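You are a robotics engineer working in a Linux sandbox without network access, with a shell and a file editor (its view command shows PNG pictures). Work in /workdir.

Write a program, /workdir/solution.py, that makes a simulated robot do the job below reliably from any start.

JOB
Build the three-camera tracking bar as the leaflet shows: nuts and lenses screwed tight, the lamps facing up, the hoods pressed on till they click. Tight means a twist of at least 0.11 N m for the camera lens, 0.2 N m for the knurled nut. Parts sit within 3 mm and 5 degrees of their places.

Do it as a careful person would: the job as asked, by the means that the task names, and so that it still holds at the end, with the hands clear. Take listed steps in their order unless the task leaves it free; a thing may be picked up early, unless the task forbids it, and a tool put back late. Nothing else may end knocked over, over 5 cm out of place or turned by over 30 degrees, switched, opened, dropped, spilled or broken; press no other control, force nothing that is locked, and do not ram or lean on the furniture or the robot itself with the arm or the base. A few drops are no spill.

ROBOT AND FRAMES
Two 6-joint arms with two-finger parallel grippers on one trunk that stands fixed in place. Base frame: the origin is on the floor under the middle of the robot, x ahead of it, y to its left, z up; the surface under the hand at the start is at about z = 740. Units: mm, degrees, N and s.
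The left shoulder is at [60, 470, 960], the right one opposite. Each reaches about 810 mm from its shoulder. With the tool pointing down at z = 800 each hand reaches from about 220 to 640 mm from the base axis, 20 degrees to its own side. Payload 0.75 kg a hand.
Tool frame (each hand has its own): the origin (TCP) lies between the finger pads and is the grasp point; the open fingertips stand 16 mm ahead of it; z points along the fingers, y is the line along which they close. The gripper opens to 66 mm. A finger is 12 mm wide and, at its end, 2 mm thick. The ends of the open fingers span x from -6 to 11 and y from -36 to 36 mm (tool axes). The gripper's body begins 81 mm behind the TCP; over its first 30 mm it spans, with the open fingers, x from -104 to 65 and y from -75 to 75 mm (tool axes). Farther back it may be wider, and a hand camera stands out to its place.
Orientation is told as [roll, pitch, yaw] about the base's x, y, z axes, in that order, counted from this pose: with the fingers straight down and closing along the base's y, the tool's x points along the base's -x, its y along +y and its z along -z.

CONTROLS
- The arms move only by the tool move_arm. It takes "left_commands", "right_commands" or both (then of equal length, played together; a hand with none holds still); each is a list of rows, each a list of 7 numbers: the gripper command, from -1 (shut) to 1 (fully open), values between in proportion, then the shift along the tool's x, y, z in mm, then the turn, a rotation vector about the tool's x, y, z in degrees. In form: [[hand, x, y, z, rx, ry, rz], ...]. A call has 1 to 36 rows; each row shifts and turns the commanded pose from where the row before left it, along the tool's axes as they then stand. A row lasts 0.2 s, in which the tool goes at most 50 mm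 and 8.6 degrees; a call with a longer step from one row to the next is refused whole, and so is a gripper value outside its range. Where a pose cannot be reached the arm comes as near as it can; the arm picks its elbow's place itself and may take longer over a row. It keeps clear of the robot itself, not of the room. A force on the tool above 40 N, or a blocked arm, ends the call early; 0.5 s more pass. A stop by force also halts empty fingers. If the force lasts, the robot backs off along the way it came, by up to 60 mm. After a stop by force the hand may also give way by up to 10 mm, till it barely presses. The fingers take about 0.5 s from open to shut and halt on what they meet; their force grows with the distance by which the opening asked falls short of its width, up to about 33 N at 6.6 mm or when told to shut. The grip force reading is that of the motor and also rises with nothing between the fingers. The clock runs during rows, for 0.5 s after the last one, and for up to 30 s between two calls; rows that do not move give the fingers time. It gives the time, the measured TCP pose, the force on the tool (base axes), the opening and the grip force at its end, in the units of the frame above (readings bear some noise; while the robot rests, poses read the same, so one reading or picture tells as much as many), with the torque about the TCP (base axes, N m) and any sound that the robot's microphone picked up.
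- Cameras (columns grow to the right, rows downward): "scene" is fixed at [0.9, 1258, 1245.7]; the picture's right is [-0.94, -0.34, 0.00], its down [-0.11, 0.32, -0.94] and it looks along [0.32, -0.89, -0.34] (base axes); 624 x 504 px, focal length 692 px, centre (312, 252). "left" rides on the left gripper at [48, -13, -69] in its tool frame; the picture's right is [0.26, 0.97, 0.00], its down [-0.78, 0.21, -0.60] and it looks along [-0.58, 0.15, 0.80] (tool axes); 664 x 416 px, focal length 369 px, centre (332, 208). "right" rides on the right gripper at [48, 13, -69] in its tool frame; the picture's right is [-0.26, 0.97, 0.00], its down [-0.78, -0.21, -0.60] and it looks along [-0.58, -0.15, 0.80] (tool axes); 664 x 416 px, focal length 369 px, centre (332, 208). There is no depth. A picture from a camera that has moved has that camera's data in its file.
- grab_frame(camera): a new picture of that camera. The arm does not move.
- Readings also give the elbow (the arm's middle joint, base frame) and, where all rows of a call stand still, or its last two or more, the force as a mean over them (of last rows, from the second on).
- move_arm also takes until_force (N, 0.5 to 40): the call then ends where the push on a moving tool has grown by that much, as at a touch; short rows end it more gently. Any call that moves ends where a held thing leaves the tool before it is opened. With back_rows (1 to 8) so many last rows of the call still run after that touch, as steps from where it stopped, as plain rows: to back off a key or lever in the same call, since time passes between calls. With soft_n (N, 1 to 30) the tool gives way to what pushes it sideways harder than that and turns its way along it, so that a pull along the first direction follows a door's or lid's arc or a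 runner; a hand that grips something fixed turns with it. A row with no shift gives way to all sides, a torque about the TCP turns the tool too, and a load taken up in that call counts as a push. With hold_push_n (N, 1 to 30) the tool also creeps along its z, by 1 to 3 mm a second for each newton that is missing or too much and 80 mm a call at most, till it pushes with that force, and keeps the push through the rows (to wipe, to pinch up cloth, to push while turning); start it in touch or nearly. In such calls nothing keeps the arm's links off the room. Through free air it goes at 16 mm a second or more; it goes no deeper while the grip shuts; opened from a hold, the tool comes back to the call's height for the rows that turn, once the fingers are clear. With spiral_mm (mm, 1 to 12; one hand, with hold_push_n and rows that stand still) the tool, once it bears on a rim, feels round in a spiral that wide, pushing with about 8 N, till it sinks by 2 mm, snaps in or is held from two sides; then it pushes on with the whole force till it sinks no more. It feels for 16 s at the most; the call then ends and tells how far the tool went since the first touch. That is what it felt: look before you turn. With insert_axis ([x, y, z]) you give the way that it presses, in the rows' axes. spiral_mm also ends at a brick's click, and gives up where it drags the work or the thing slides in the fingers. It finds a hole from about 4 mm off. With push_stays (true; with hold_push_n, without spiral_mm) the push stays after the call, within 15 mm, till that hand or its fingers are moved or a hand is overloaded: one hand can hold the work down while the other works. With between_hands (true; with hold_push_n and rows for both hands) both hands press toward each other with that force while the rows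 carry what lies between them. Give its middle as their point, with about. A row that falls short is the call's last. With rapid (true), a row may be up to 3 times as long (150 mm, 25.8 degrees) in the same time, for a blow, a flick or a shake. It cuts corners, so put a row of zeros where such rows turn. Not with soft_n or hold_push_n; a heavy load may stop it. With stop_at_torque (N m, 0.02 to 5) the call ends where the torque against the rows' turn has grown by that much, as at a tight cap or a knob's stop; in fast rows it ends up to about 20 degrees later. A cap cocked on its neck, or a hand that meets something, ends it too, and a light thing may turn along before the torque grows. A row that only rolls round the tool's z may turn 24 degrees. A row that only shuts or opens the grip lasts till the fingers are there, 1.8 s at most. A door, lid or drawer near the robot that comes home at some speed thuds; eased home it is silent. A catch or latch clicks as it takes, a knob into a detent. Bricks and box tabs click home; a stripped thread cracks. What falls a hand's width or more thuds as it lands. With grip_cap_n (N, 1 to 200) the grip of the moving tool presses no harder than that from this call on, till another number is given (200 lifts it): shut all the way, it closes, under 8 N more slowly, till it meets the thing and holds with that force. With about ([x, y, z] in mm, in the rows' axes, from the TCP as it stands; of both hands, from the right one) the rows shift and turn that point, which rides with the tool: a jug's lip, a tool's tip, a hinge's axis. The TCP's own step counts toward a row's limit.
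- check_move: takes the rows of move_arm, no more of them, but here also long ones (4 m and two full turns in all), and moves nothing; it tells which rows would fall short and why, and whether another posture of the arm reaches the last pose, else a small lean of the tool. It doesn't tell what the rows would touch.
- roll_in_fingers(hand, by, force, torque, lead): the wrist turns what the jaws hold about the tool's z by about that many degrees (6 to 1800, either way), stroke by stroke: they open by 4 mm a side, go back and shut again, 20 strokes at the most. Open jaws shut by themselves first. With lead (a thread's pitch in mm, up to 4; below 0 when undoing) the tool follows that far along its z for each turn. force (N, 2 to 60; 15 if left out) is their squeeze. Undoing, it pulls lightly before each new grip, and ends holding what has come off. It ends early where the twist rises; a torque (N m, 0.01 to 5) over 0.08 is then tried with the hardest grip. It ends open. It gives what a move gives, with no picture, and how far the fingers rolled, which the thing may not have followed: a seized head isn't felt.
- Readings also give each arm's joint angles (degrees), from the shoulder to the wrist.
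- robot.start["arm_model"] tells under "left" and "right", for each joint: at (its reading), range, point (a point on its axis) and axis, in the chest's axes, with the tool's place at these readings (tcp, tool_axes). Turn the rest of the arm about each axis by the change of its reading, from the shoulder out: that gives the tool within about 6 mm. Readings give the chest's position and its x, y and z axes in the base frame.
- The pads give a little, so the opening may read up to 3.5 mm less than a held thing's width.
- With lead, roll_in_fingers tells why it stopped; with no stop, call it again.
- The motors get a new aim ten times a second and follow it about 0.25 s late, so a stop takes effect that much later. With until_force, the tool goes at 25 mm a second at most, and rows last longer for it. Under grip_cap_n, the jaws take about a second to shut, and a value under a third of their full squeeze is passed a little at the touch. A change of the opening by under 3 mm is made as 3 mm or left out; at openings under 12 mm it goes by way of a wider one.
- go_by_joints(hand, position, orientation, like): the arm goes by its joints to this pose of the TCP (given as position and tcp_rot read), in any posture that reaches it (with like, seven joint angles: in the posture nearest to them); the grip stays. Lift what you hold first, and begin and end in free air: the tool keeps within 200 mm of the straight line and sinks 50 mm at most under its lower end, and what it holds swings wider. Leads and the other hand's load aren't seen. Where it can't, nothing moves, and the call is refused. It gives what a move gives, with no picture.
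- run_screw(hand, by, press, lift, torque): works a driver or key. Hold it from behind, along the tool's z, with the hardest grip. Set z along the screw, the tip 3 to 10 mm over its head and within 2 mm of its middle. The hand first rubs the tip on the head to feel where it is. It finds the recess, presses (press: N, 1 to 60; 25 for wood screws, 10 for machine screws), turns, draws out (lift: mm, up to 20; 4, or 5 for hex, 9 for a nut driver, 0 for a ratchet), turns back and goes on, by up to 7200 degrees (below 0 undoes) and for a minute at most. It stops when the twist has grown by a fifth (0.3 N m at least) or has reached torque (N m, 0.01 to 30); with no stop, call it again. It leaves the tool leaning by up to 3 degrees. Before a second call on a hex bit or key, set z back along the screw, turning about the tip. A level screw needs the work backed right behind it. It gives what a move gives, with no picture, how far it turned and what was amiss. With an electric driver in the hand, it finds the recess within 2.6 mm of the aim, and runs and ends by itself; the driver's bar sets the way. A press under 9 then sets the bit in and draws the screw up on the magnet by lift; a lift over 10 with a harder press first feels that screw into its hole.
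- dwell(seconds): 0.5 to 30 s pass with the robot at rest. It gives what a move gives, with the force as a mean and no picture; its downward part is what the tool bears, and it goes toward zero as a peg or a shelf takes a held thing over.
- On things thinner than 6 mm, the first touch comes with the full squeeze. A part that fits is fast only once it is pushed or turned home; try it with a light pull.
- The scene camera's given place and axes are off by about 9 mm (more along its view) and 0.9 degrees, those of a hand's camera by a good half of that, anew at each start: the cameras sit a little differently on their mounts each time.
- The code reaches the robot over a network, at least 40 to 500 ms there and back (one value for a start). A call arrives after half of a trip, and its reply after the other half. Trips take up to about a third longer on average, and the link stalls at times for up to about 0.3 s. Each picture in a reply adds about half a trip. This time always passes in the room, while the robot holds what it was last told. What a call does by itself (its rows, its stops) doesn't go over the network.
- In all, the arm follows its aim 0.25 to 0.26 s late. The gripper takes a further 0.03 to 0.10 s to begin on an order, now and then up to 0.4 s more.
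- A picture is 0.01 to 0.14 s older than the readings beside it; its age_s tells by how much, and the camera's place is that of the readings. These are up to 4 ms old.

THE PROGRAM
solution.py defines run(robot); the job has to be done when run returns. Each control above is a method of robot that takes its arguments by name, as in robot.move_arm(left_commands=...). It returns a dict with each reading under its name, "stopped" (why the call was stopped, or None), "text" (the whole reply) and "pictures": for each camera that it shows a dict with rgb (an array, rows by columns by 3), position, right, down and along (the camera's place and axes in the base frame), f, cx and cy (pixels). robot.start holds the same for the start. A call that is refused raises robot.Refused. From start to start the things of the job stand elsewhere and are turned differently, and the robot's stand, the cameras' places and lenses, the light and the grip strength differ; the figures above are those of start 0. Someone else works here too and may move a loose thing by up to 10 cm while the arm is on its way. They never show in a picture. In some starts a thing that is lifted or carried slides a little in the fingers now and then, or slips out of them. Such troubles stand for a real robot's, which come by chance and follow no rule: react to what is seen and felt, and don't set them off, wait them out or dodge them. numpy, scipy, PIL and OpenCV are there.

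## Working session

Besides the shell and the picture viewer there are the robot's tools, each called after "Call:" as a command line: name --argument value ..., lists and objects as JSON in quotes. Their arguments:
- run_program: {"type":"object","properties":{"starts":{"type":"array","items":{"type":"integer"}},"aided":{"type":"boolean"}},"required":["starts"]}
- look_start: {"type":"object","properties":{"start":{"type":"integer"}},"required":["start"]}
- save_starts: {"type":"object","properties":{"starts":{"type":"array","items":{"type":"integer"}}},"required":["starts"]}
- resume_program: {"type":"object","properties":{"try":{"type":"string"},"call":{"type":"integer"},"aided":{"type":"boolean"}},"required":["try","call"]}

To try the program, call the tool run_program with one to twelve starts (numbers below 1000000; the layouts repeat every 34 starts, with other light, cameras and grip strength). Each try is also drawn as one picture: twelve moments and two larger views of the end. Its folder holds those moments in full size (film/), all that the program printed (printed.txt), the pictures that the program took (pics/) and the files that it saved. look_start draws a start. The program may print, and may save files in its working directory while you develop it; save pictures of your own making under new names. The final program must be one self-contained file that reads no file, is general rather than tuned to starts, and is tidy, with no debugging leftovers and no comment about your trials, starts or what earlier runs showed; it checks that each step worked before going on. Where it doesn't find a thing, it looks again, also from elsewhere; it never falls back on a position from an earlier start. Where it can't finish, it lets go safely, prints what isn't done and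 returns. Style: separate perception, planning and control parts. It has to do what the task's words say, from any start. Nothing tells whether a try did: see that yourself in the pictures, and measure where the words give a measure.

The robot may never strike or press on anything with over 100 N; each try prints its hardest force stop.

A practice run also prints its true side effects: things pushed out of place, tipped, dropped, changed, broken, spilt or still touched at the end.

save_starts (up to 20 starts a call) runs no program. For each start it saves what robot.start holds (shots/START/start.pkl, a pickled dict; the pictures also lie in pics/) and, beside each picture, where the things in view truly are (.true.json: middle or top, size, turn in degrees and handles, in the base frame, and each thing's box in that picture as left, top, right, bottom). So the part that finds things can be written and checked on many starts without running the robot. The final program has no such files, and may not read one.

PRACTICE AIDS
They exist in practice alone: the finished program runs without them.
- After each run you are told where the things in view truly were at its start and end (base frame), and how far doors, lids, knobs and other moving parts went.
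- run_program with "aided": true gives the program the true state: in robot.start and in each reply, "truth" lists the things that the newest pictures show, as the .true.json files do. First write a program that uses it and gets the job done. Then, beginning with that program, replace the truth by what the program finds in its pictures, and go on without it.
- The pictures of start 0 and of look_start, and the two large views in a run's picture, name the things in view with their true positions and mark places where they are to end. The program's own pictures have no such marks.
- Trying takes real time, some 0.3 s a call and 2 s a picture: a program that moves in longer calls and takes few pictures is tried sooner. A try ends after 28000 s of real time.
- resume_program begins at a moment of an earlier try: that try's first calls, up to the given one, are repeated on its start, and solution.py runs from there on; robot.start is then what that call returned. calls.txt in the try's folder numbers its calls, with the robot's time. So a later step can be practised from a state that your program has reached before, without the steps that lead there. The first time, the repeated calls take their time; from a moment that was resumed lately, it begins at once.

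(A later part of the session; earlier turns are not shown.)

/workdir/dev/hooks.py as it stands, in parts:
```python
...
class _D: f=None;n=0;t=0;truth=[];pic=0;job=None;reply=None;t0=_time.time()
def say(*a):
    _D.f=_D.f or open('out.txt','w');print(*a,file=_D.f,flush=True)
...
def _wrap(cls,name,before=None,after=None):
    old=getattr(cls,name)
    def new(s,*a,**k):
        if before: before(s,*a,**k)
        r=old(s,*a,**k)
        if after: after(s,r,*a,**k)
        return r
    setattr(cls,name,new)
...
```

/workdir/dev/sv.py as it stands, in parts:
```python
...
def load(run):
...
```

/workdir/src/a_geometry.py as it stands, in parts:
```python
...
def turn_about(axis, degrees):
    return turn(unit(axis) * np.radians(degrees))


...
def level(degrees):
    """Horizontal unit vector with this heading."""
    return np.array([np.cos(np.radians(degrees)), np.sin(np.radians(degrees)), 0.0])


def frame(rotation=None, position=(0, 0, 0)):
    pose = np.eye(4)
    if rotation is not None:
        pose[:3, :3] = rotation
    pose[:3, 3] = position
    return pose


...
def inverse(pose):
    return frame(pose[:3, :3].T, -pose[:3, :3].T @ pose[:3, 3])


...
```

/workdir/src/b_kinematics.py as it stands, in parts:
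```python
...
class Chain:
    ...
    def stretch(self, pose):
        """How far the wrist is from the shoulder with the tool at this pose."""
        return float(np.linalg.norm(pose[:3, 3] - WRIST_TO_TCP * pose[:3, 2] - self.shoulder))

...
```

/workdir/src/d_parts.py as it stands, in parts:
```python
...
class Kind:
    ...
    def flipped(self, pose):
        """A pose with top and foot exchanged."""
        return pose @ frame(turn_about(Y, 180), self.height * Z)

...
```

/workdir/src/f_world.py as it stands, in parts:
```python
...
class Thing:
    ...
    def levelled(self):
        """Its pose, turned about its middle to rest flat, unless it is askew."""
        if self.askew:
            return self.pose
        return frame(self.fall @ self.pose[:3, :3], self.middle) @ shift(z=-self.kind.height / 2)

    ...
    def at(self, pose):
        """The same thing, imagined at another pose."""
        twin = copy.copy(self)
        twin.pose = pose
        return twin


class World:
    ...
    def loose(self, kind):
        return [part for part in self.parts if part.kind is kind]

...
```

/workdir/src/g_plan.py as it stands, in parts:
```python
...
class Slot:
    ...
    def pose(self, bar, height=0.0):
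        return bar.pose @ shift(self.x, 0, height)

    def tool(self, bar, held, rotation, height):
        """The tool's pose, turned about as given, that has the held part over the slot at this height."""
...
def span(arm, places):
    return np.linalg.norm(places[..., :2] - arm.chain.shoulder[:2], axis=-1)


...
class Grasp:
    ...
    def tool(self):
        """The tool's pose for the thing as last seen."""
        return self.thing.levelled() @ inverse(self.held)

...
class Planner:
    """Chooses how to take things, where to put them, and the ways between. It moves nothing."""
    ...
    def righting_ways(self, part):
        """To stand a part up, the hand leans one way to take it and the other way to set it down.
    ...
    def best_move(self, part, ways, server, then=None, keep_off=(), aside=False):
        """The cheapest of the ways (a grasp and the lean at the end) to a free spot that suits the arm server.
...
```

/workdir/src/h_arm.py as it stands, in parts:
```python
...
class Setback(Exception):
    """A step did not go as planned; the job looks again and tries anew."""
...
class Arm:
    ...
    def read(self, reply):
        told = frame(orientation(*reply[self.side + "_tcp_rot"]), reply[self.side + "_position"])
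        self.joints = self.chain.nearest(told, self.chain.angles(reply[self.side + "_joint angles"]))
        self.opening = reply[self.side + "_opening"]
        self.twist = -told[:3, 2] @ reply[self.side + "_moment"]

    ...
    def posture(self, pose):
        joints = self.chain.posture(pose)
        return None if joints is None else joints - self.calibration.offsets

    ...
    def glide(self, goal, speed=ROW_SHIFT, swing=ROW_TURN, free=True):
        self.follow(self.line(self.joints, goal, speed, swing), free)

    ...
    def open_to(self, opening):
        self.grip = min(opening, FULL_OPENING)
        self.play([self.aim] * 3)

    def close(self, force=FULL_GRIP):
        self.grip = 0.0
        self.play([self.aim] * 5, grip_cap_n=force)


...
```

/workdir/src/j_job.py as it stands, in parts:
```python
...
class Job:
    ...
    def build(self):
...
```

View /workdir/view/m.png

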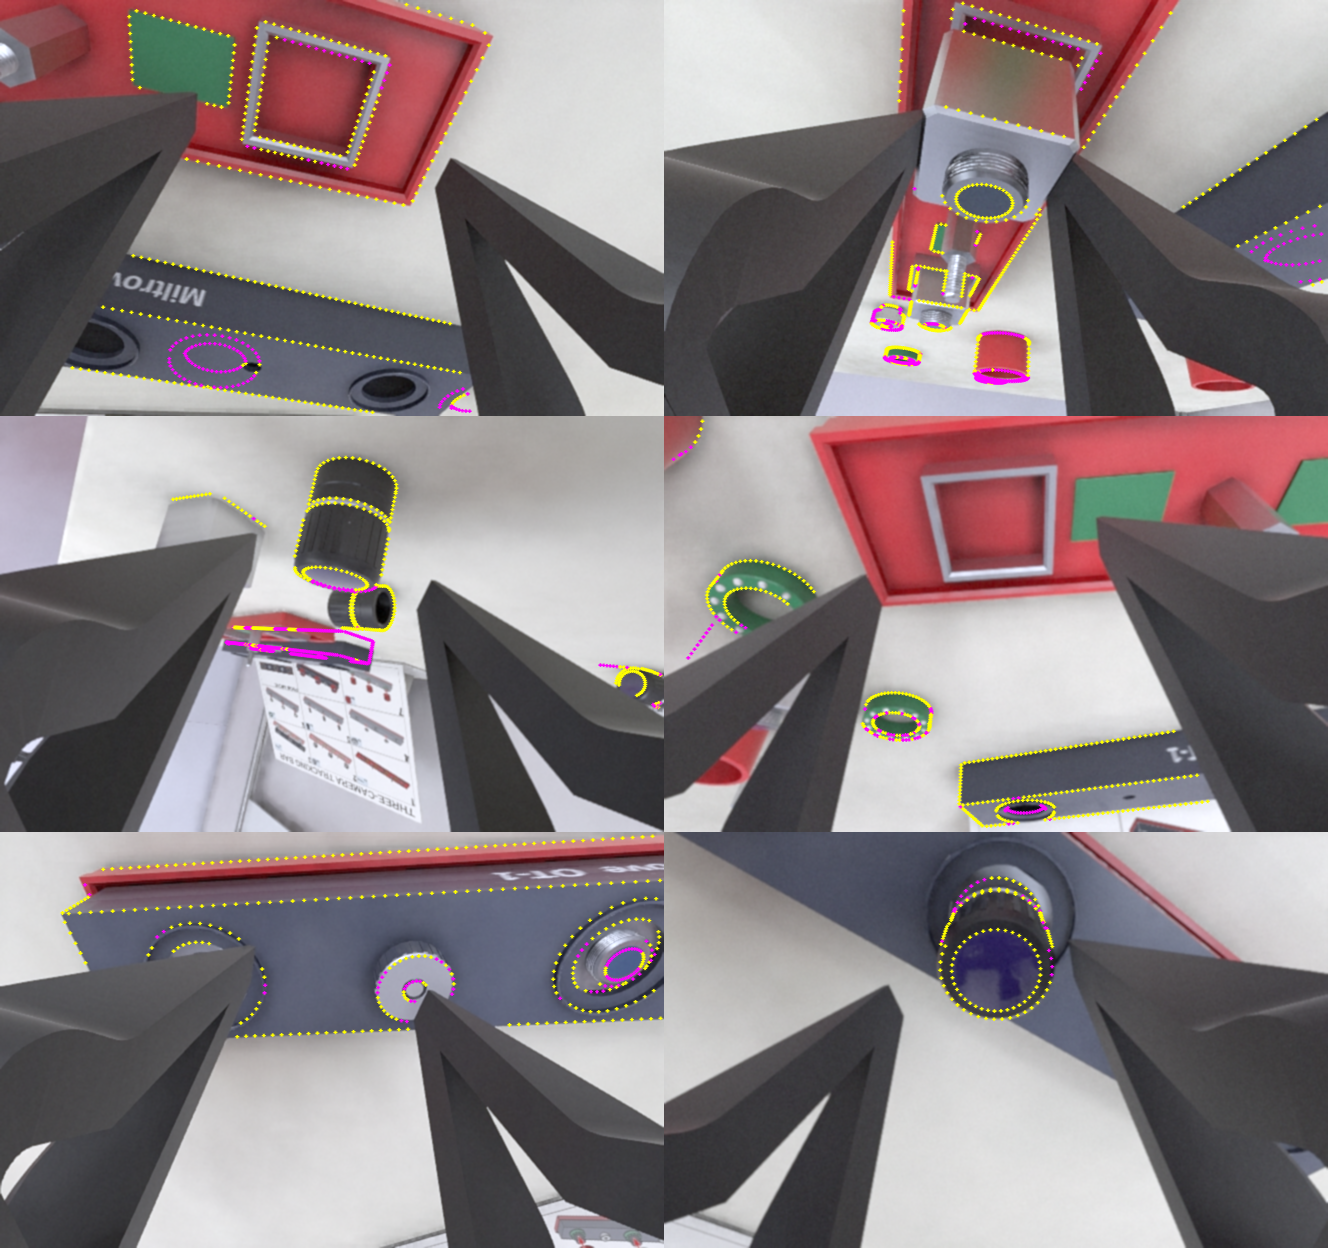

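```bash
cd /workdir && cat tools/build.py && cat > dev/mischief.py <<'E'
# ---- recovery tests (development only) ----
import re as _re
_START=int((_re.findall(r'start(\d+)',_os.getcwd()) or [0])[-1]);_rng=np.random.default_rng(_START)
_FLIP,_DROP=MISCHIEF.get(_START,(None,0));_D.flips=2 if _FLIP else 0;_D.victim=None;_D.tries=0
def _drop(s,arm,aside):
    k=arm.load.kind.name;pose=arm.pose;tilt=_rng.uniform(0,25)
    goal=frame(turn_about(level(_rng.uniform(0,360)),tilt)@pose[:3,:3],pose[:3,3]+aside*level(_rng.uniform(0,360))+_rng.uniform(8,35)*Z)
    if arm.posture(goal) is not None and arm.chain.stretch(goal)<590: arm.glide(goal,speed=15)
    say('  DROP',k,f'tilt {tilt:.0f} aside {aside:.0f}',(arm.pose@arm.held)[:3,3]);arm.open_to(arm.opening+10);arm.close();raise Setback('the held thing left the tool')
def _md(p,aside):
    def f(s,arm,*a):
        if arm.load and not arm.load.kind.long and not _D.flips_now and _rng.random()<p*_DROP: _drop(s,arm,_rng.uniform(0,aside))
    return f
_D.flips_now=False
_wrap(Skills,'insert',_md(1,10));_wrap(Skills,'put_down',_md(1,10));_wrap(Skills,'align',_md(.25,25))
_fetch=Planner.fetching
def _f(p,slots):
    _D.flips_now=False
    if _D.flips and slots[0].kind.name==_FLIP and _D.tries<6:
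        parts=p.world.loose(slots[0].kind);_D.tries+=1
        part=min(parts,key=lambda t:np.linalg.norm(t.middle-_D.victim) if _D.victim is not None else min(span(a,t.middle) for a in p.arms))
        twin=part.at(part.kind.flipped(part.pose))
        if not twin.upright:
            m=p.best_move(twin,p.righting_ways(twin),min(p.arms,key=lambda a:span(a,part.middle)))
            if m:
                g=m.grasp;g.thing=part;g.origin=part.at(part.levelled());g.held=inverse(g.planned)@g.origin.pose
                _D.victim=part.at(m.tool@g.held).middle;_D.flips-=2 if part.lying else 1;_D.flips=max(_D.flips,0);_D.flips_now=True;say('  FLIP',_FLIP,part.tilt);return m
        _D.flips=0
    return _fetch(p,slots)
Planner.fetching=_f
E
python - <<'E'
s=open('/workdir/tools/build.py').read()
print('MISCHIEF' in s)
E
```

```text
"python tools/build.py [dev [RUN CALL]] -> solution.py"
import glob,os,re,sys
HEAD=open('/workdir/src/head.txt').read()
parts=[]
for f in sorted(glob.glob('/workdir/src/[a-z]_*.py')):
    lines=[l for l in open(f).read().split('\n') if not re.match(r'(from \S+ import|import) ',l)]
    parts.append('\n'.join(lines).strip('\n'))
text=HEAD+'\n\n'+'\n\n\n'.join(parts)+'\n'
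if len(sys.argv)>1:
    text+='\n\nRESUME=%r\nGUARD=%s\n'%(sys.argv[2:] or None,os.environ.get('G',"(9,4,2200,4500,'')"))+open('/workdir/dev/hooks.py').read()
open('/workdir/solution.py','w').write(text);compile(text,'solution.py','exec');print(text.count('\n'),'lines')
False
```

```bash
cd /workdir && python - <<'E'
s=open('tools/build.py').read()
s=s.replace("open('/workdir/solution.py','w')","if os.environ.get('M'): text+='MISCHIEF=%s\\n'%os.environ['M']+open('/workdir/dev/mischief.py').read()\nopen('/workdir/solution.py','w')")
open('tools/build.py','w').write(s)
E
rm -f STOP; M="{69:('camera',0),70:('nut',0),71:('lamp ring',0),72:('hood',0),74:('lens',0),76:(None,.15),77:(None,.15),78:(None,.15),80:(None,.15),81:(None,.15)}" G="(30,8,2600,7000,'')" python tools/build.py dev
```

```text
2597 lines
```

Call:
run_program --starts '[69,70,71,72,74,76,77,78,80,81,67,60]' --aided true

```text
start 69: the program ran to its end; ended at 2332 s after 1097 calls; force stops 0; side effects: none; picture: runs/035_start69/film.png
truly, at the start (base frame, mm): tracker chassis middle [430.0, -24.0, 770.0], turned -91.0 degrees; tracker cover middle [533.0, 4.0, 758.0], turned 93.0 degrees; tracker camera middle [294.0, 303.0, 758.0], turned 65.0 degrees; lamp ring middle [340.0, -247.0, 745.0], turned -158.0 degrees; tracker camera middle [685.0, 316.0, 758.0], turned 69.0 degrees; lamp ring middle [290.0, -92.0, 745.0], turned 21.0 degrees; tracker camera middle [514.0, 350.0, 758.0], turned 76.0 degrees; lamp ring middle [329.0, -458.0, 745.0], turned 159.0 degrees; camera lens middle [348.0, 163.0, 754.0], turned -177.0 degrees; lens hood middle [621.0, -133.0, 758.0], turned 94.0 degrees; camera lens middle [397.0, 375.0, 754.0], turned -71.0 degrees; lens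 hood middle [603.0, -469.0, 758.0], turned -46.0 degrees; camera lens middle [402.0, 238.0, 754.0], turned -166.0 degrees; lens hood middle [370.0, -343.0, 758.0], turned -180.0 degrees; knurled nut middle [327.0, 28.0, 748.0], turned 32.0 degrees; knurled nut middle [604.0, 140.0, 748.0], turned -89.0 degrees
truly, at the end (base frame, mm): tracker chassis middle [429.0, -43.0, 770.0], turned -89.0 degrees; tracker cover middle [428.0, -42.0, 769.0], turned 91.0 degrees; tracker camera middle [427.0, 118.0, 769.0], turned 1.0 degrees; lamp ring middle [429.0, -43.0, 789.0], turned 158.0 degrees; lamp ring middle [426.0, 118.0, 789.0], turned 111.0 degrees; lamp ring middle [430.0, -202.0, 789.0], turned 157.0 degrees; camera lens middle [430.0, -203.0, 798.0], turned 38.0 degrees; lens hood middle [426.0, 118.0, 802.0], turned -177.0 degrees; camera lens middle [427.0, 118.0, 798.0], turned 116.0 degrees; lens hood middle [428.0, -42.0, 802.0], turned -45.0 degrees; camera lens middle [428.0, -43.0, 798.0], turned 67.0 degrees; lens hood middle [430.0, -202.0, 802.0], turned 165.0 degrees; knurled nut middle [430.0, -123.0, 792.0], turned -46.0 degrees; knurled nut middle [428.0, 37.0, 792.0], turned -96.0 degrees
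Trying anew: the camera is not seen where it should be.
The tracking bar is built.

start 70: the program ran to its end; ended at 2526 s after 1255 calls; force stops 0; side effects: none; picture: runs/035_start70/film.png
truly, at the start (base frame, mm): tracker chassis middle [455.0, -57.0, 770.0], turned -95.0 degrees; tracker cover middle [555.0, -50.0, 758.0], turned -90.0 degrees; tracker camera middle [283.0, 220.0, 758.0], turned 180.0 degrees; lamp ring middle [320.0, -294.0, 745.0], turned -156.0 degrees; tracker camera middle [675.0, 205.0, 758.0], turned -179.0 degrees; lamp ring middle [314.0, -165.0, 745.0], turned -58.0 degrees; tracker camera middle [462.0, 283.0, 758.0], turned 131.0 degrees; lamp ring middle [495.0, -541.0, 745.0], turned 177.0 degrees; camera lens middle [346.0, 429.0, 754.0], turned -119.0 degrees; lens hood middle [378.0, -428.0, 758.0], turned -35.0 degrees; camera lens middle [465.0, 208.0, 754.0], turned 37.0 degrees; lens hood middle [404.0, -314.0, 758.0], turned -93.0 degrees; camera lens middle [535.0, 225.0, 754.0], turned 106.0 degrees; lens hood middle [509.0, -342.0, 758.0], turned -46.0 degrees; knurled nut middle [311.0, 89.0, 748.0], turned 1.0 degrees; knurled nut middle [631.0, 133.0, 748.0], turned -100.0 degrees
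truly, at the end (base frame, mm): tracker chassis middle [424.0, -37.0, 770.0], turned -88.0 degrees; tracker cover middle [424.0, -38.0, 769.0], turned -88.0 degrees; lamp ring middle [419.0, 123.0, 791.0], turned 14.0 degrees; camera lens middle [419.0, 123.0, 798.0], turned -127.0 degrees; lens hood middle [419.0, 122.0, 802.0], turned -3.0 degrees; knurled nut middle [422.0, 43.0, 792.0], turned -107.0 degrees
Trying anew: the nut is not seen on the bar.
Trying anew: the lamp ring lies otherwise than planned for.
The tracking bar is built.

start 71: the program ran to its end; ended at 2243 s after 1182 calls; force stops 0; side effects: none; picture: runs/035_start71/film.png
truly, at the start (base frame, mm): tracker chassis middle [459.0, 32.0, 770.0], turned -91.0 degrees; tracker cover middle [551.0, 30.0, 758.0], turned -89.0 degrees; tracker camera middle [576.0, 362.0, 758.0], turned 145.0 degrees; lamp ring middle [346.0, -263.0, 745.0], turned 83.0 degrees; tracker camera middle [311.0, 25.0, 758.0], turned -66.0 degrees; lamp ring middle [345.0, -193.0, 745.0], turned 98.0 degrees; tracker camera middle [288.0, 318.0, 758.0], turned 86.0 degrees; lamp ring middle [364.0, -93.0, 745.0], turned -179.0 degrees; camera lens middle [377.0, 114.0, 754.0], turned 42.0 degrees; lens hood middle [463.0, -399.0, 758.0], turned -76.0 degrees; camera lens middle [441.0, 455.0, 754.0], turned 14.0 degrees; lens hood middle [569.0, -392.0, 758.0], turned 172.0 degrees; camera lens middle [354.0, 219.0, 754.0], turned 151.0 degrees; lens hood middle [343.0, -373.0, 758.0], turned 11.0 degrees; knurled nut middle [295.0, 208.0, 748.0], turned 159.0 degrees; knurled nut middle [653.0, -161.0, 748.0], turned 45.0 degrees
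truly, at the end (base frame, mm): tracker chassis middle [434.0, 34.0, 770.0], turned -90.0 degrees; tracker cover middle [434.0, 34.0, 769.0], turned -91.0 degrees; tracker camera middle [434.0, 34.0, 769.0], turned 180.0 degrees; lamp ring middle [433.0, -126.0, 789.0], turned -62.0 degrees; lamp ring middle [433.0, 33.0, 789.0], turned 122.0 degrees; lens hood middle [434.0, 34.0, 802.0], turned -45.0 degrees; camera lens middle [434.0, 34.0, 798.0], turned 143.0 degrees; lens hood middle [432.0, -126.0, 802.0], turned 158.0 degrees; camera lens middle [433.0, -126.0, 798.0], turned 152.0 degrees; lens hood middle [436.0, 194.0, 802.0], turned 113.0 degrees; knurled nut middle [434.0, -46.0, 792.0], turned 72.0 degrees; knurled nut middle [435.0, 114.0, 792.0], turned 103.0 degrees
Trying anew: stopped in row 13 (left hand): the held thing left the tool; the commanded pose is now the measured one.
While getting the left hand clear: the nut has slipped out of the fingers.
Trying anew: the lamp ring lies otherwise than planned for.
Trying anew: the lamp ring lies otherwise than planned for.
Trying anew: the lamp ring lies otherwise than planned for.
Trying anew: the lamp ring lies otherwise than planned for.
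The tracking bar is built.

start 72: the program ran to its end; ended at 2157 s after 1161 calls; force stops 0; side effects: none; picture: runs/035_start72/film.png
truly, at the start (base frame, mm): tracker chassis middle [440.0, -58.0, 770.0], turned 94.0 degrees; tracker cover middle [570.0, -98.0, 758.0], turned -93.0 degrees; tracker camera middle [280.0, 52.0, 758.0], turned 62.0 degrees; lamp ring middle [283.0, -352.0, 745.0], turned -24.0 degrees; tracker camera middle [405.0, 202.0, 758.0], turned -83.0 degrees; lamp ring middle [657.0, -378.0, 745.0], turned -172.0 degrees; tracker camera middle [532.0, 155.0, 758.0], turned -87.0 degrees; lamp ring middle [502.0, -472.0, 745.0], turned 43.0 degrees; camera lens middle [295.0, 153.0, 754.0], turned -9.0 degrees; lens hood middle [539.0, -371.0, 758.0], turned -161.0 degrees; camera lens middle [286.0, -84.0, 754.0], turned 89.0 degrees; lens hood middle [420.0, -607.0, 758.0], turned -3.0 degrees; camera lens middle [459.0, 237.0, 754.0], turned -85.0 degrees; lens hood middle [301.0, -528.0, 758.0], turned -75.0 degrees; knurled nut middle [454.0, -379.0, 748.0], turned 152.0 degrees; knurled nut middle [421.0, -313.0, 748.0], turned 138.0 degrees
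truly, at the end (base frame, mm): tracker chassis middle [421.0, -39.0, 770.0], turned 91.0 degrees; tracker cover middle [422.0, -39.0, 769.0], turned -89.0 degrees; lamp ring middle [419.0, 121.0, 789.0], turned 67.0 degrees; camera lens middle [421.0, -40.0, 798.0], turned 42.0 degrees; lens hood middle [419.0, 121.0, 802.0], turned -55.0 degrees; lens hood middle [426.0, -199.0, 802.0], turned 12.0 degrees; camera lens middle [418.0, 121.0, 798.0], turned 148.0 degrees; lens hood middle [422.0, -39.0, 802.0], turned -116.0 degrees; knurled nut middle [423.0, -119.0, 792.0], turned 106.0 degrees; knurled nut middle [420.0, 41.0, 792.0], turned 128.0 degrees
The tracking bar is built.

start 74: the program ran to its end; ended at 553 s after 278 calls; force stops 1, the hardest at 40 N; side effects: tr cover is still touched; picture: runs/035_start74/film.png
truly, at the start (base frame, mm): tracker chassis middle [469.0, 35.0, 770.0], turned -89.0 degrees; tracker cover middle [622.0, 32.0, 758.0], turned -81.0 degrees; tracker camera middle [362.0, 494.0, 758.0], turned 92.0 degrees; lamp ring middle [340.0, -206.0, 745.0], turned -59.0 degrees; tracker camera middle [462.0, 381.0, 758.0], turned 14.0 degrees; lamp ring middle [546.0, -260.0, 745.0], turned 85.0 degrees; tracker camera middle [323.0, 294.0, 758.0], turned -47.0 degrees; lamp ring middle [563.0, -358.0, 745.0], turned -77.0 degrees; camera lens middle [482.0, 305.0, 754.0], turned -156.0 degrees; lens hood middle [357.0, -317.0, 758.0], turned 24.0 degrees; camera lens middle [558.0, 348.0, 754.0], turned -11.0 degrees; lens hood middle [730.0, -240.0, 758.0], turned 35.0 degrees; camera lens middle [616.0, 288.0, 754.0], turned 156.0 degrees; lens hood middle [651.0, -403.0, 758.0], turned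 45.0 degrees; knurled nut middle [349.0, -96.0, 748.0], turned 118.0 degrees; knurled nut middle [370.0, 47.0, 748.0], turned 123.0 degrees
truly, at the end (base frame, mm): tracker chassis middle [436.0, 39.0, 770.0], turned -90.0 degrees; tracker cover middle [440.0, 31.0, 815.0], turned -90.0 degrees; tracker camera middle [436.0, 200.0, 769.0], turned 90.0 degrees; lamp ring middle [340.0, -206.0, 745.0], turned -59.0 degrees; tracker camera middle [436.0, 39.0, 769.0], turned 0.0 degrees; lamp ring middle [546.0, -260.0, 745.0], turned 85.0 degrees; tracker camera middle [435.0, -121.0, 769.0], turned -90.0 degrees; lamp ring middle [563.0, -358.0, 745.0], turned -77.0 degrees; camera lens middle [482.0, 305.0, 754.0], turned -156.0 degrees; lens hood middle [357.0, -317.0, 758.0], turned 24.0 degrees; camera lens middle [558.0, 348.0, 754.0], turned -11.0 degrees; lens hood middle [730.0, -240.0, 758.0], turned 35.0 degrees; camera lens middle [674.0, 347.0, 754.0], turned 160.0 degrees; lens hood middle [651.0, -403.0, 758.0], turned 45.0 degrees; knurled nut middle [349.0, -96.0, 748.0], turned 118.0 degrees; knurled nut middle [370.0, 47.0, 748.0], turned 123.0 degrees
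Trying anew: stopped in row 13 (left hand): the held thing left the tool; the commanded pose is now the measured one.
While getting the left hand clear: the cover has slipped out of the fingers.
Trying anew: the fingers did not close on the cover as they should.
Trying anew: the fingers did not close on the cover as they should.
Trying anew: the fingers did not close on the cover as they should.
Trying anew: the fingers did not close on the cover as they should.
Trying anew: the fingers did not close on the cover as they should.
Trying anew: the fingers did not close on the cover as they should.
Trying anew: stopped in row 7 (left hand): the force on the tool passed its limit at 40 N (the readings are from after the stop); the commanded pose is now the measured one.
dev abort

start 76: the program ran to its end; ended at 2457 s after 1148 calls; force stops 0; side effects: none; picture: runs/035_start76/film.png
truly, at the start (base frame, mm): tracker chassis middle [454.0, 7.0, 770.0], turned -95.0 degrees; tracker cover middle [555.0, 0.0, 758.0], turned -90.0 degrees; tracker camera middle [362.0, 303.0, 758.0], turned 36.0 degrees; lamp ring middle [639.0, -296.0, 745.0], turned 104.0 degrees; tracker camera middle [359.0, 153.0, 758.0], turned -151.0 degrees; lamp ring middle [370.0, -352.0, 745.0], turned 145.0 degrees; tracker camera middle [340.0, -14.0, 758.0], turned -2.0 degrees; lamp ring middle [498.0, -433.0, 745.0], turned -174.0 degrees; camera lens middle [402.0, 453.0, 754.0], turned 53.0 degrees; lens hood middle [340.0, -223.0, 758.0], turned 91.0 degrees; camera lens middle [443.0, 291.0, 754.0], turned -124.0 degrees; lens hood middle [329.0, -114.0, 758.0], turned -87.0 degrees; camera lens middle [550.0, 328.0, 754.0], turned -150.0 degrees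; lens hood middle [468.0, -313.0, 758.0], turned -23.0 degrees; knurled nut middle [539.0, 246.0, 748.0], turned -14.0 degrees; knurled nut middle [642.0, -168.0, 748.0], turned 111.0 degrees
truly, at the end (base frame, mm): tracker chassis middle [437.0, 46.0, 770.0], turned -92.0 degrees; tracker cover middle [437.0, 47.0, 769.0], turned -92.0 degrees; lamp ring middle [437.0, 46.0, 789.0], turned 122.0 degrees; tracker camera middle [437.0, 46.0, 769.0], turned 178.0 degrees; camera lens middle [442.0, 206.0, 798.0], turned 122.0 degrees; lens hood middle [437.0, 47.0, 802.0], turned 74.0 degrees; camera lens middle [432.0, -114.0, 798.0], turned -117.0 degrees; lens hood middle [443.0, 207.0, 802.0], turned -26.0 degrees; camera lens middle [437.0, 46.0, 798.0], turned 148.0 degrees; lens hood middle [432.0, -113.0, 802.0], turned -54.0 degrees; knurled nut middle [440.0, 126.0, 792.0], turned 10.0 degrees; knurled nut middle [435.0, -34.0, 792.0], turned 65.0 degrees
Trying anew: the held thing left the tool.
While getting the left hand clear: the camera has slipped out of the fingers.
Trying anew: the held thing left the tool.
While getting the left hand clear: the nut has slipped out of the fingers.
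Trying anew: the held thing left the tool.
While getting the left hand clear: the lens has slipped out of the fingers.
Trying anew: the held thing left the tool.
While getting the left hand clear: the lens has slipped out of the fingers.
Trying anew: the lens is not seen where it should be.
Trying anew: the held thing left the tool.
While getting the right hand clear: the hood has slipped out of the fingers.
The tracking bar is built.

start 77: the program ran to its end; ended at 2350 s after 1182 calls; force stops 0; side effects: none; picture: runs/035_start77/film.png
truly, at the start (base frame, mm): tracker chassis middle [485.0, -125.0, 770.0], turned 84.0 degrees; tracker cover middle [618.0, -154.0, 758.0], turned -87.0 degrees; tracker camera middle [351.0, 295.0, 758.0], turned 21.0 degrees; lamp ring middle [415.0, -522.0, 745.0], turned -47.0 degrees; tracker camera middle [608.0, 215.0, 758.0], turned -138.0 degrees; lamp ring middle [340.0, -470.0, 745.0], turned -22.0 degrees; tracker camera middle [326.0, 91.0, 758.0], turned -12.0 degrees; lamp ring middle [639.0, -452.0, 745.0], turned -45.0 degrees; camera lens middle [446.0, 294.0, 754.0], turned 60.0 degrees; lens hood middle [367.0, -239.0, 758.0], turned 50.0 degrees; camera lens middle [555.0, 309.0, 754.0], turned -121.0 degrees; lens hood middle [593.0, -544.0, 758.0], turned 158.0 degrees; camera lens middle [671.0, 242.0, 754.0], turned 152.0 degrees; lens hood middle [437.0, -425.0, 758.0], turned -169.0 degrees; knurled nut middle [440.0, 175.0, 748.0], turned -156.0 degrees; knurled nut middle [326.0, -10.0, 748.0], turned -39.0 degrees
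truly, at the end (base frame, mm): tracker chassis middle [437.0, -121.0, 770.0], turned 94.0 degrees; tracker cover middle [437.0, -121.0, 769.0], turned -86.0 degrees; tracker camera middle [425.0, 38.0, 769.0], turned -86.0 degrees; lamp ring middle [425.0, 38.0, 789.0], turned -7.0 degrees; lamp ring middle [437.0, -121.0, 789.0], turned -45.0 degrees; camera lens middle [448.0, -281.0, 798.0], turned 174.0 degrees; lens hood middle [448.0, -280.0, 802.0], turned 6.0 degrees; camera lens middle [425.0, 38.0, 798.0], turned -116.0 degrees; lens hood middle [437.0, -121.0, 802.0], turned 172.0 degrees; camera lens middle [437.0, -121.0, 798.0], turned 57.0 degrees; lens hood middle [425.0, 39.0, 802.0], turned -109.0 degrees; knurled nut middle [431.0, -41.0, 792.0], turned 174.0 degrees; knurled nut middle [443.0, -201.0, 792.0], turned -117.0 degrees
Trying anew: the camera is not seen where it should be.
Trying anew: the lens lies otherwise than planned for.
Trying anew: the lens lies otherwise than planned for.
Trying anew: the held thing left the tool.
While getting the left hand clear: the lens has slipped out of the fingers.
Trying anew: stopped in row 9 (left hand): the held thing left the tool; the commanded pose is now the measured one.
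While getting the left hand clear: the lens has slipped out of the fingers.
Trying anew: the lens is not seen where it should be.
Trying anew: the lens lies otherwise than planned for.
Trying anew: the lens is not seen where it should be.
Trying anew: the lens lies otherwise than planned for.
Trying anew: the held thing left the tool.
While getting the right hand clear: the lens has slipped out of the fingers.
Trying anew: the lens lies otherwise than planned for.
Trying anew: the lens lies otherwise than planned for.
Trying anew: stopped in row 7 (right hand): the held thing left the tool; the commanded pose is now the measured one.
While getting the right hand clear: the lens has slipped out of the fingers.
Trying anew: the held thing left the tool.
While getting the left hand clear: the lens has slipped out of the fingers.
Trying anew: the lens lies otherwise than planned for.
The tracking bar is built.

start 78: the program ran to its end; ended at 2270 s after 1122 calls; force stops 0; side effects: none; picture: runs/035_start78/film.png
truly, at the start (base frame, mm): tracker chassis middle [453.0, -36.0, 770.0], turned -93.0 degrees; tracker cover middle [596.0, -70.0, 758.0], turned -94.0 degrees; tracker camera middle [610.0, 188.0, 758.0], turned 145.0 degrees; lamp ring middle [446.0, -536.0, 745.0], turned 108.0 degrees; tracker camera middle [469.0, 270.0, 758.0], turned -113.0 degrees; lamp ring middle [320.0, -344.0, 745.0], turned -154.0 degrees; tracker camera middle [357.0, -52.0, 758.0], turned 41.0 degrees; lamp ring middle [368.0, -483.0, 745.0], turned 55.0 degrees; camera lens middle [314.0, 93.0, 754.0], turned 151.0 degrees; lens hood middle [474.0, -338.0, 758.0], turned -17.0 degrees; camera lens middle [384.0, 292.0, 754.0], turned -5.0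 degrees; lens hood middle [323.0, -156.0, 758.0], turned -107.0 degrees; camera lens middle [358.0, 405.0, 754.0], turned 32.0 degrees; lens hood middle [524.0, -434.0, 758.0], turned -147.0 degrees; knurled nut middle [367.0, 198.0, 748.0], turned -84.0 degrees; knurled nut middle [301.0, 167.0, 748.0], turned 117.0 degrees
truly, at the end (base frame, mm): tracker chassis middle [442.0, -34.0, 770.0], turned -90.0 degrees; tracker cover middle [443.0, -34.0, 769.0], turned -90.0 degrees; lamp ring middle [442.0, -35.0, 789.0], turned 134.0 degrees; lamp ring middle [443.0, 126.0, 789.0], turned -65.0 degrees; lamp ring middle [442.0, -194.0, 789.0], turned 54.0 degrees; camera lens middle [442.0, -194.0, 798.0], turned 174.0 degrees; lens hood middle [443.0, -194.0, 802.0], turned -32.0 degrees; camera lens middle [442.0, -34.0, 798.0], turned 39.0 degrees; lens hood middle [442.0, 126.0, 802.0], turned -32.0 degrees; camera lens middle [442.0, 126.0, 798.0], turned 135.0 degrees; lens hood middle [443.0, -34.0, 802.0], turned -145.0 degrees; knurled nut middle [442.0, 46.0, 792.0], turned -74.0 degrees; knurled nut middle [442.0, -114.0, 792.0], turned 29.0 degrees
Trying anew: the camera is not seen where it should be.
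Trying anew: the held thing left the tool.
While getting the right hand clear: the lens has slipped out of the fingers.
The tracking bar is built.

start 80: the program ran to its end; ended at 2371 s after 1167 calls; force stops 0; side effects: none; picture: runs/035_start80/film.png
truly, at the start (base frame, mm): tracker chassis middle [430.0, -50.0, 770.0], turned -90.0 degrees; tracker cover middle [557.0, 4.0, 758.0], turned 89.0 degrees; tracker camera middle [590.0, 343.0, 758.0], turned 137.0 degrees; lamp ring middle [326.0, -355.0, 745.0], turned 40.0 degrees; tracker camera middle [394.0, 274.0, 758.0], turned -159.0 degrees; lamp ring middle [279.0, -164.0, 745.0], turned 111.0 degrees; tracker camera middle [339.0, 400.0, 758.0], turned -107.0 degrees; lamp ring middle [569.0, -457.0, 745.0], turned 91.0 degrees; camera lens middle [309.0, 316.0, 754.0], turned 141.0 degrees; lens hood middle [295.0, -456.0, 758.0], turned 102.0 degrees; camera lens middle [466.0, 222.0, 754.0], turned -76.0 degrees; lens hood middle [494.0, -498.0, 758.0], turned 9.0 degrees; camera lens middle [322.0, 24.0, 754.0], turned -22.0 degrees; lens hood middle [455.0, -353.0, 758.0], turned 156.0 degrees; knurled nut middle [289.0, 128.0, 748.0], turned 22.0 degrees; knurled nut middle [309.0, -90.0, 748.0], turned 4.0 degrees
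truly, at the end (base frame, mm): tracker chassis middle [432.0, -39.0, 770.0], turned -89.0 degrees; tracker cover middle [432.0, -39.0, 769.0], turned 91.0 degrees; tracker camera middle [429.0, 122.0, 769.0], turned -179.0 degrees; lamp ring middle [429.0, 122.0, 789.0], turned -173.0 degrees; camera lens middle [429.0, 122.0, 798.0], turned 130.0 degrees; lens hood middle [435.0, -199.0, 802.0], turned 104.0 degrees; camera lens middle [432.0, -39.0, 798.0], turned 33.0 degrees; lens hood middle [432.0, -39.0, 802.0], turned 10.0 degrees; camera lens middle [435.0, -198.0, 798.0], turned -157.0 degrees; lens hood middle [428.0, 121.0, 802.0], turned -98.0 degrees; knurled nut middle [430.0, 41.0, 792.0], turned 47.0 degrees; knurled nut middle [434.0, -119.0, 792.0], turned -71.0 degrees
Trying anew: the held thing left the tool.
While getting the right hand clear: the camera has slipped out of the fingers.
Trying anew: the camera lies otherwise than planned for.
Trying anew: the camera lies otherwise than planned for.
Trying anew: the held thing left the tool.
While getting the right hand clear: the lens has slipped out of the fingers.
Trying anew: the lens lies otherwise than planned for.
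Trying anew: the lamp ring is not seen where it should be.
Trying anew: the lamp ring lies otherwise than planned for.
The tracking bar is built.

start 81: the program ran to its end; ended at 2427 s after 1267 calls; force stops 1, the hardest at 40 N; side effects: none; picture: runs/035_start81/film.png
truly, at the start (base frame, mm): tracker chassis middle [445.0, 57.0, 770.0], turned -93.0 degrees; tracker cover middle [591.0, 77.0, 758.0], turned -97.0 degrees; tracker camera middle [311.0, 174.0, 758.0], turned 126.0 degrees; lamp ring middle [550.0, -268.0, 745.0], turned -3.0 degrees; tracker camera middle [542.0, 371.0, 758.0], turned -117.0 degrees; lamp ring middle [445.0, -355.0, 745.0], turned 73.0 degrees; tracker camera middle [431.0, 442.0, 758.0], turned 178.0 degrees; lamp ring middle [347.0, -325.0, 745.0], turned 33.0 degrees; camera lens middle [340.0, 312.0, 754.0], turned -61.0 degrees; lens hood middle [342.0, -63.0, 758.0], turned -17.0 degrees; camera lens middle [496.0, 509.0, 754.0], turned 143.0 degrees; lens hood middle [402.0, -242.0, 758.0], turned -96.0 degrees; camera lens middle [538.0, 447.0, 754.0], turned 38.0 degrees; lens hood middle [669.0, -384.0, 758.0], turned -29.0 degrees; knurled nut middle [460.0, 344.0, 748.0], turned -64.0 degrees; knurled nut middle [362.0, -163.0, 748.0], turned 171.0 degrees
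truly, at the end (base frame, mm): tracker chassis middle [436.0, 42.0, 770.0], turned -90.0 degrees; tracker cover middle [437.0, 42.0, 769.0], turned -90.0 degrees; lamp ring middle [437.0, 43.0, 789.0], turned 27.0 degrees; lens hood middle [436.0, 202.0, 802.0], turned 124.0 degrees; camera lens middle [435.0, 203.0, 798.0], turned 125.0 degrees; lens hood middle [438.0, -118.0, 802.0], turned -176.0 degrees; camera lens middle [436.0, 43.0, 798.0], turned -35.0 degrees; lens hood middle [437.0, 42.0, 802.0], turned 67.0 degrees; knurled nut middle [435.0, 122.0, 792.0], turned -65.0 degrees; knurled nut middle [437.0, -38.0, 792.0], turned 109.0 degrees
Trying anew: the held thing left the tool.
While getting the right hand clear: the nut has slipped out of the fingers.
Trying anew: the lens lies otherwise than planned for.
Trying anew: the held thing left the tool.
While getting the left hand clear: the lens has slipped out of the fingers.
Trying anew: the held thing left the tool.
While getting the left hand clear: the lens has slipped out of the fingers.
Trying anew: stopped in row 5 (left hand): the force on the tool passed its limit at 40 N (the readings are from after the stop); the commanded pose is now the measured one.
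Trying anew: the held thing left the tool.
While getting the left hand clear: the lens has slipped out of the fingers.
Trying anew: the held thing left the tool.
While getting the left hand clear: the lens has slipped out of the fingers.
Trying anew: the held thing left the tool.
While getting the left hand clear: the lens has slipped out of the fingers.
Trying anew: the lens does not rest in its place.
Trying anew: the held thing left the tool.
While getting the left hand clear: the hood has slipped out of the fingers.
Trying anew: the held thing left the tool.
While getting the right hand clear: the hood has slipped out of the fingers.
Trying anew: the held thing left the tool.
While getting the right hand clear: the hood has slipped out of the fingers.
Trying anew: the held thing left the tool.
While getting the right hand clear: the hood has slipped out of the fingers.
The tracking bar is built.

start 67: the program ran to its end; ended at 981 s after 505 calls; force stops 5, the hardest at 49 N; side effects: tr cover is still touched; tr nut0 is still touched; picture: runs/035_start67/film.png
truly, at the start (base frame, mm): tracker chassis middle [472.0, -67.0, 770.0], turned -89.0 degrees; tracker cover middle [596.0, 36.0, 758.0], turned -98.0 degrees; tracker camera middle [379.0, 111.0, 758.0], turned -160.0 degrees; lamp ring middle [425.0, -483.0, 745.0], turned -25.0 degrees; tracker camera middle [639.0, 295.0, 758.0], turned 42.0 degrees; lamp ring middle [555.0, -526.0, 745.0], turned -44.0 degrees; tracker camera middle [363.0, 380.0, 758.0], turned -6.0 degrees; lamp ring middle [343.0, -306.0, 745.0], turned 121.0 degrees; camera lens middle [507.0, 370.0, 754.0], turned -101.0 degrees; lens hood middle [527.0, -361.0, 758.0], turned -69.0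 degrees; camera lens middle [425.0, 192.0, 754.0], turned 20.0 degrees; lens hood middle [727.0, -287.0, 758.0], turned 74.0 degrees; camera lens middle [363.0, 209.0, 754.0], turned 77.0 degrees; lens hood middle [696.0, -409.0, 758.0], turned 36.0 degrees; knurled nut middle [323.0, -225.0, 748.0], turned -169.0 degrees; knurled nut middle [404.0, -318.0, 748.0], turned -84.0 degrees
truly, at the end (base frame, mm): tracker chassis middle [391.0, -273.0, 769.0], turned -41.0 degrees; tracker cover middle [392.0, -274.0, 768.0], turned -41.0 degrees; tracker camera middle [270.0, -169.0, 767.0], turned -40.0 degrees; tracker camera middle [391.0, -273.0, 768.0], turned 49.0 degrees; lamp ring middle [337.0, -315.0, 745.0], turned 123.0 degrees; camera lens middle [507.0, 370.0, 754.0], turned -101.0 degrees; lens hood middle [623.0, -445.0, 758.0], turned -63.0 degrees; camera lens middle [580.0, 373.0, 757.0], turned 139.0 degrees; lens hood middle [727.0, -287.0, 758.0], turned 74.0 degrees; camera lens middle [363.0, 209.0, 754.0], turned 77.0 degrees; lens hood middle [696.0, -409.0, 758.0], turned 36.0 degrees; knurled nut middle [330.0, -221.0, 798.0], turned 180.0 degrees
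Trying anew: the nut does not go in.
Trying anew: the nut sits too askew in the fingers.
Trying anew: stopped in row 7 (right hand): the force on the tool passed its limit at 40 N (the readings are from after the stop); the commanded pose is now the measured one.
Trying anew: stopped in row 6 (right hand): the force on the tool passed its limit at 40 N (the readings are from after the stop); the commanded pose is now the measured one.
Trying anew: stopped in row 7 (right hand): the force on the tool passed its limit at 40 N (the readings are from after the stop); the commanded pose is now the measured one.
Trying anew: stopped in row 3 (right hand): the force on the tool passed its limit at 43 N (the readings are from after the stop); the commanded pose is now the measured one.
Giving up: no chassis is found.
While taking the right hand away: stopped in row 6 (right hand): the force on the tool passed its limit at 49 N (the readings are from after the stop); the commanded pose is now the measured one.
Not fitted: nut, nut, lens, lens, lens, lamp ring, lamp ring, lamp ring, hood, hood, hood.

start 60: the program ran to its end; ended at 2271 s after 952 calls; force stops 0; side effects: tr lens0 on the floor; picture: runs/035_start60/film.png
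truly, at the start (base frame, mm): tracker chassis middle [512.0, -64.0, 770.0], turned -97.0 degrees; tracker cover middle [642.0, -103.0, 758.0], turned 88.0 degrees; tracker camera middle [727.0, 253.0, 758.0], turned -96.0 degrees; lamp ring middle [666.0, -501.0, 745.0], turned -25.0 degrees; tracker camera middle [636.0, 402.0, 758.0], turned 178.0 degrees; lamp ring middle [386.0, -221.0, 745.0], turned 99.0 degrees; tracker camera middle [571.0, 337.0, 758.0], turned 25.0 degrees; lamp ring middle [453.0, -347.0, 745.0], turned -66.0 degrees; camera lens middle [369.0, 105.0, 754.0], turned -45.0 degrees; lens hood middle [423.0, -516.0, 758.0], turned -169.0 degrees; camera lens middle [683.0, 349.0, 754.0], turned 169.0 degrees; lens hood middle [585.0, -401.0, 758.0], turned -17.0 degrees; camera lens middle [389.0, 224.0, 754.0], turned 96.0 degrees; lens hood middle [740.0, -390.0, 758.0], turned -113.0 degrees; knurled nut middle [592.0, 236.0, 748.0], turned 161.0 degrees; knurled nut middle [367.0, -156.0, 748.0], turned 73.0 degrees
truly, at the end (base frame, mm): tracker chassis middle [435.0, -40.0, 770.0], turned -90.0 degrees; tracker cover middle [436.0, -41.0, 769.0], turned 90.0 degrees; lamp ring middle [666.0, -501.0, 745.0], turned -25.0 degrees; tracker camera middle [435.0, -40.0, 769.0], turned 90.0 degrees; lamp ring middle [479.0, -441.0, 745.0], turned 55.0 degrees; lamp ring middle [453.0, -347.0, 745.0], turned -66.0 degrees; lens hood middle [423.0, -516.0, 758.0], turned -169.0 degrees; camera lens middle [434.0, -200.0, 798.0], turned -102.0 degrees; lens hood middle [585.0, -401.0, 758.0], turned -17.0 degrees; camera lens middle [435.0, 120.0, 798.0], turned 162.0 degrees; lens hood middle [740.0, -390.0, 758.0], turned -113.0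 degrees; knurled nut middle [435.0, 40.0, 792.0], turned 161.0 degrees; knurled nut middle [434.0, -120.0, 792.0], turned 23.0 degrees
Trying anew: the lens lies otherwise than planned for.
Trying anew: stopped in row 6 (left hand): the held thing left the tool; the commanded pose is now the measured one.
While getting the left hand clear: the lens has slipped out of the fingers.
Trying anew: the lens lies otherwise than planned for.
Trying anew: the lens is not seen where it should be.
Trying anew: the fingers did not close on the lens as they should.
Trying anew: the lens is not seen where it should be.
Giving up: no part can be taken as the things lie.
Not fitted: lens, lamp ring, lamp ring, lamp ring, hood, hood, hood.
```

```bash
cd /workdir; grep -n "MOVE left cover" runs/035_start74/out.txt | head -2; awk '/step cover/{f=1} f' runs/035_start74/out.txt | cut -c1-210 | head -60
```

```text
124:  MOVE left cover [544.9  58.6 754.5] lean 30 twist 0 yaw -91 -> ('slot', 0) [433.1  41.1 768.3] yaw -90
158:  MOVE left cover [570.4  61.1 757.4] lean 0 twist 0.0 yaw 2 -> drag [542.3  60.  757.4] yaw 0
== call 170 t 318 real 576 step cover x1 missing []
  MOVE right cover [621.4  35.1 754.3] lean 30 twist 0.0 yaw 9 -> drag [543.   60.  754.3] yaw 0
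    look 173 r cover s0.96 [621.3  34.  754.4] y98.8 t0.4 |T [622.0, 32.0, 758.0] y-81.0 t0
      settle 4 calls [-0.4 -0.4 -1.7]
      sink True [-195.5 -215.7   40.1] F [-10.8  -7.5   2.3]
    taken open 28.6 off [ 1.1 -0.6  1.4] F [-5.6 -2.8  2.3]
    look 185 r 
== call 185 t 349 real 619 step cover x1 missing []
  MOVE left cover [544.9  58.6 754.5] lean 30 twist 0 yaw -91 -> ('slot', 0) [433.1  41.1 768.3] yaw -90
    look 188 l cover s0.87 [541.1  59.7 757.3] y89.5 t0.5 |T [544.0, 57.0, 758.0] y-91.0 t0
      settle 4 calls [ 0.2 -0.3  0.9]
      sink True [  18.4 -108.2   30.3] F [-4.5  2.7  1.5]
    taken open 57.8 off [-0.9  0.4 -0.8] F [-7.7  5.9  3.3]
    look 197 r chassis s0.96 [434.2  41.4 747.6] y89.9 t0.2 |T [436.0, 39.0, 770.0] y-90.0 t0
      !! 198 [] stopped in row 13 (left hand): the held thing left the tool; the commanded pose is now the measured 
  SETBACK <run_path>.Setback: stopped in row 13 (left hand): the held thing left the tool; the commanded pose is now the measured one
== call 198 t 380 real 662 step cover x1 missing ['cover']
    look 201 r 
== call 201 t 389 real 674 step cover x1 missing ['cover']
    look 203 r 
== call 203 t 393 real 680 step cover x1 missing ['cover']
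    + new cover s0.00 [565.   45.7 756.6] y91.5 t0.0 |T [568.0, 42.0, 758.0] y-89.0 t180
    look 205 r 
== call 205 t 398 real 688 step cover x1 missing []
  MOVE right cover [565.   45.7 756.6] lean 20 twist 0.0 yaw 1 -> drag [542.3  60.  756.6] yaw 0
    look 207 r cover s0.93 [566.9  43.6 757.6] y91.3 t0.2 |T [568.0, 42.0, 758.0] y-89.0 t180
      settle 0 calls [ 0.1 -0.2 -0.4]
      sink True [-188.7 -138.8   44.1] F [-10.3  -6.    2.7]
  SETBACK <run_path>.Setback: the fingers did not close on the cover as they should
== call 215 t 418 real 711 step cover x1 missing []
  MOVE right cover [566.9  43.6 757.6] lean 10 twist 0.0 yaw 1 -> drag [542.3  60.  757.6] yaw 0
    look 218 r cover s0.86 [566.6  52.5 758. ] y91.6 t0.0 |T [570.0, 50.0, 758.0] y-89.0 t180
      settle 0 calls [ 0.   0.1 -0.5]
      sink True [-179.5 -141.1   43.7] F [-14.4  -9.2   1.4]
  SETBACK <run_path>.Setback: the fingers did not close on the cover as they should
== call 223 t 433 real 731 step cover x1 missing []
  MOVE right cover [566.6  52.5 758. ] lean 30 twist 0.0 yaw 2 -> drag [542.3  60.  758. ] yaw 0
    look 225 r cover s0.89 [570.4  61.1 757.4] y91.6 t0.1
      settle 3 calls [ 0.4  0.5 -0.2]
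      sink True [-170.5 -142.3   44.3] F [-1.4 -0.8  1.3]
  SETBACK <run_path>.Setback: the fingers did not close on the cover as they should
== call 233 t 451 real 751 step cover x1 missing []
  MOVE left cover [570.4  61.1 757.4] lean 0 twist 0.0 yaw 2 -> drag [542.3  60.  757.4] yaw 0
    look 236 l cover s0.87 [567.6  71.  758.4] y92.3 t0.1 |T [570.0, 68.0, 758.0] y-88.0 t180
      settle 4 calls [ 2.1 -0.6  0.3]
      sink True [ 218.2 -134.    42.3] F [10.1 -4.2 -4.2]
  SETBACK <run_path>.Setback: the fingers did not close on the cover as they should
== call 245 t 476 real 778 step cover x1 missing []
  MOVE right cover [567.6  71.  758.4] lean 40 twist 0.0 yaw 2 -> drag [542.3  80.  758.4] yaw 0
    look 248 r cover s0.75 [566.5  61.4 760.9] y91.6 t0.2
      settle 0 calls [0.1 0.5 0.8]
      sink True [-170.3 -136.4   48.2] F [-6.8 -6.2  2.9]
  SETBACK <run_path>.Setback: the fingers did not close on the cover as they should
== call 253 t 496 real 798 step cover x1 missing []
  MOVE left cover [566.5  61.4 760.9] lean 10 twist 0.0 yaw 2 -> drag [542.3  60.  760.9] yaw 0
    - gone lens(stale) s0.00 [612.9 291.2 751.9] y156.7 t90.0 |T [558.0, 348.0, 754.0] y-11.0 t90
    + new lens s0.00 [669.1 351.1 752.8] y-109.0 t90.1 |T [674.0, 347.0, 754.0] y160.0 t90
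    look 256 l cover s0.88 [568.5  72.4 759.5] y92.4 t0.3 |T [573.0, 69.0, 758.0] y-88.0 t180
      settle 1 calls [0.2 0.2 1.3]
      sink True [ 220.3 -131.2   45.7] [ 220.1 -132.1   42.8] F [-4.7  2.8  1.8]
```

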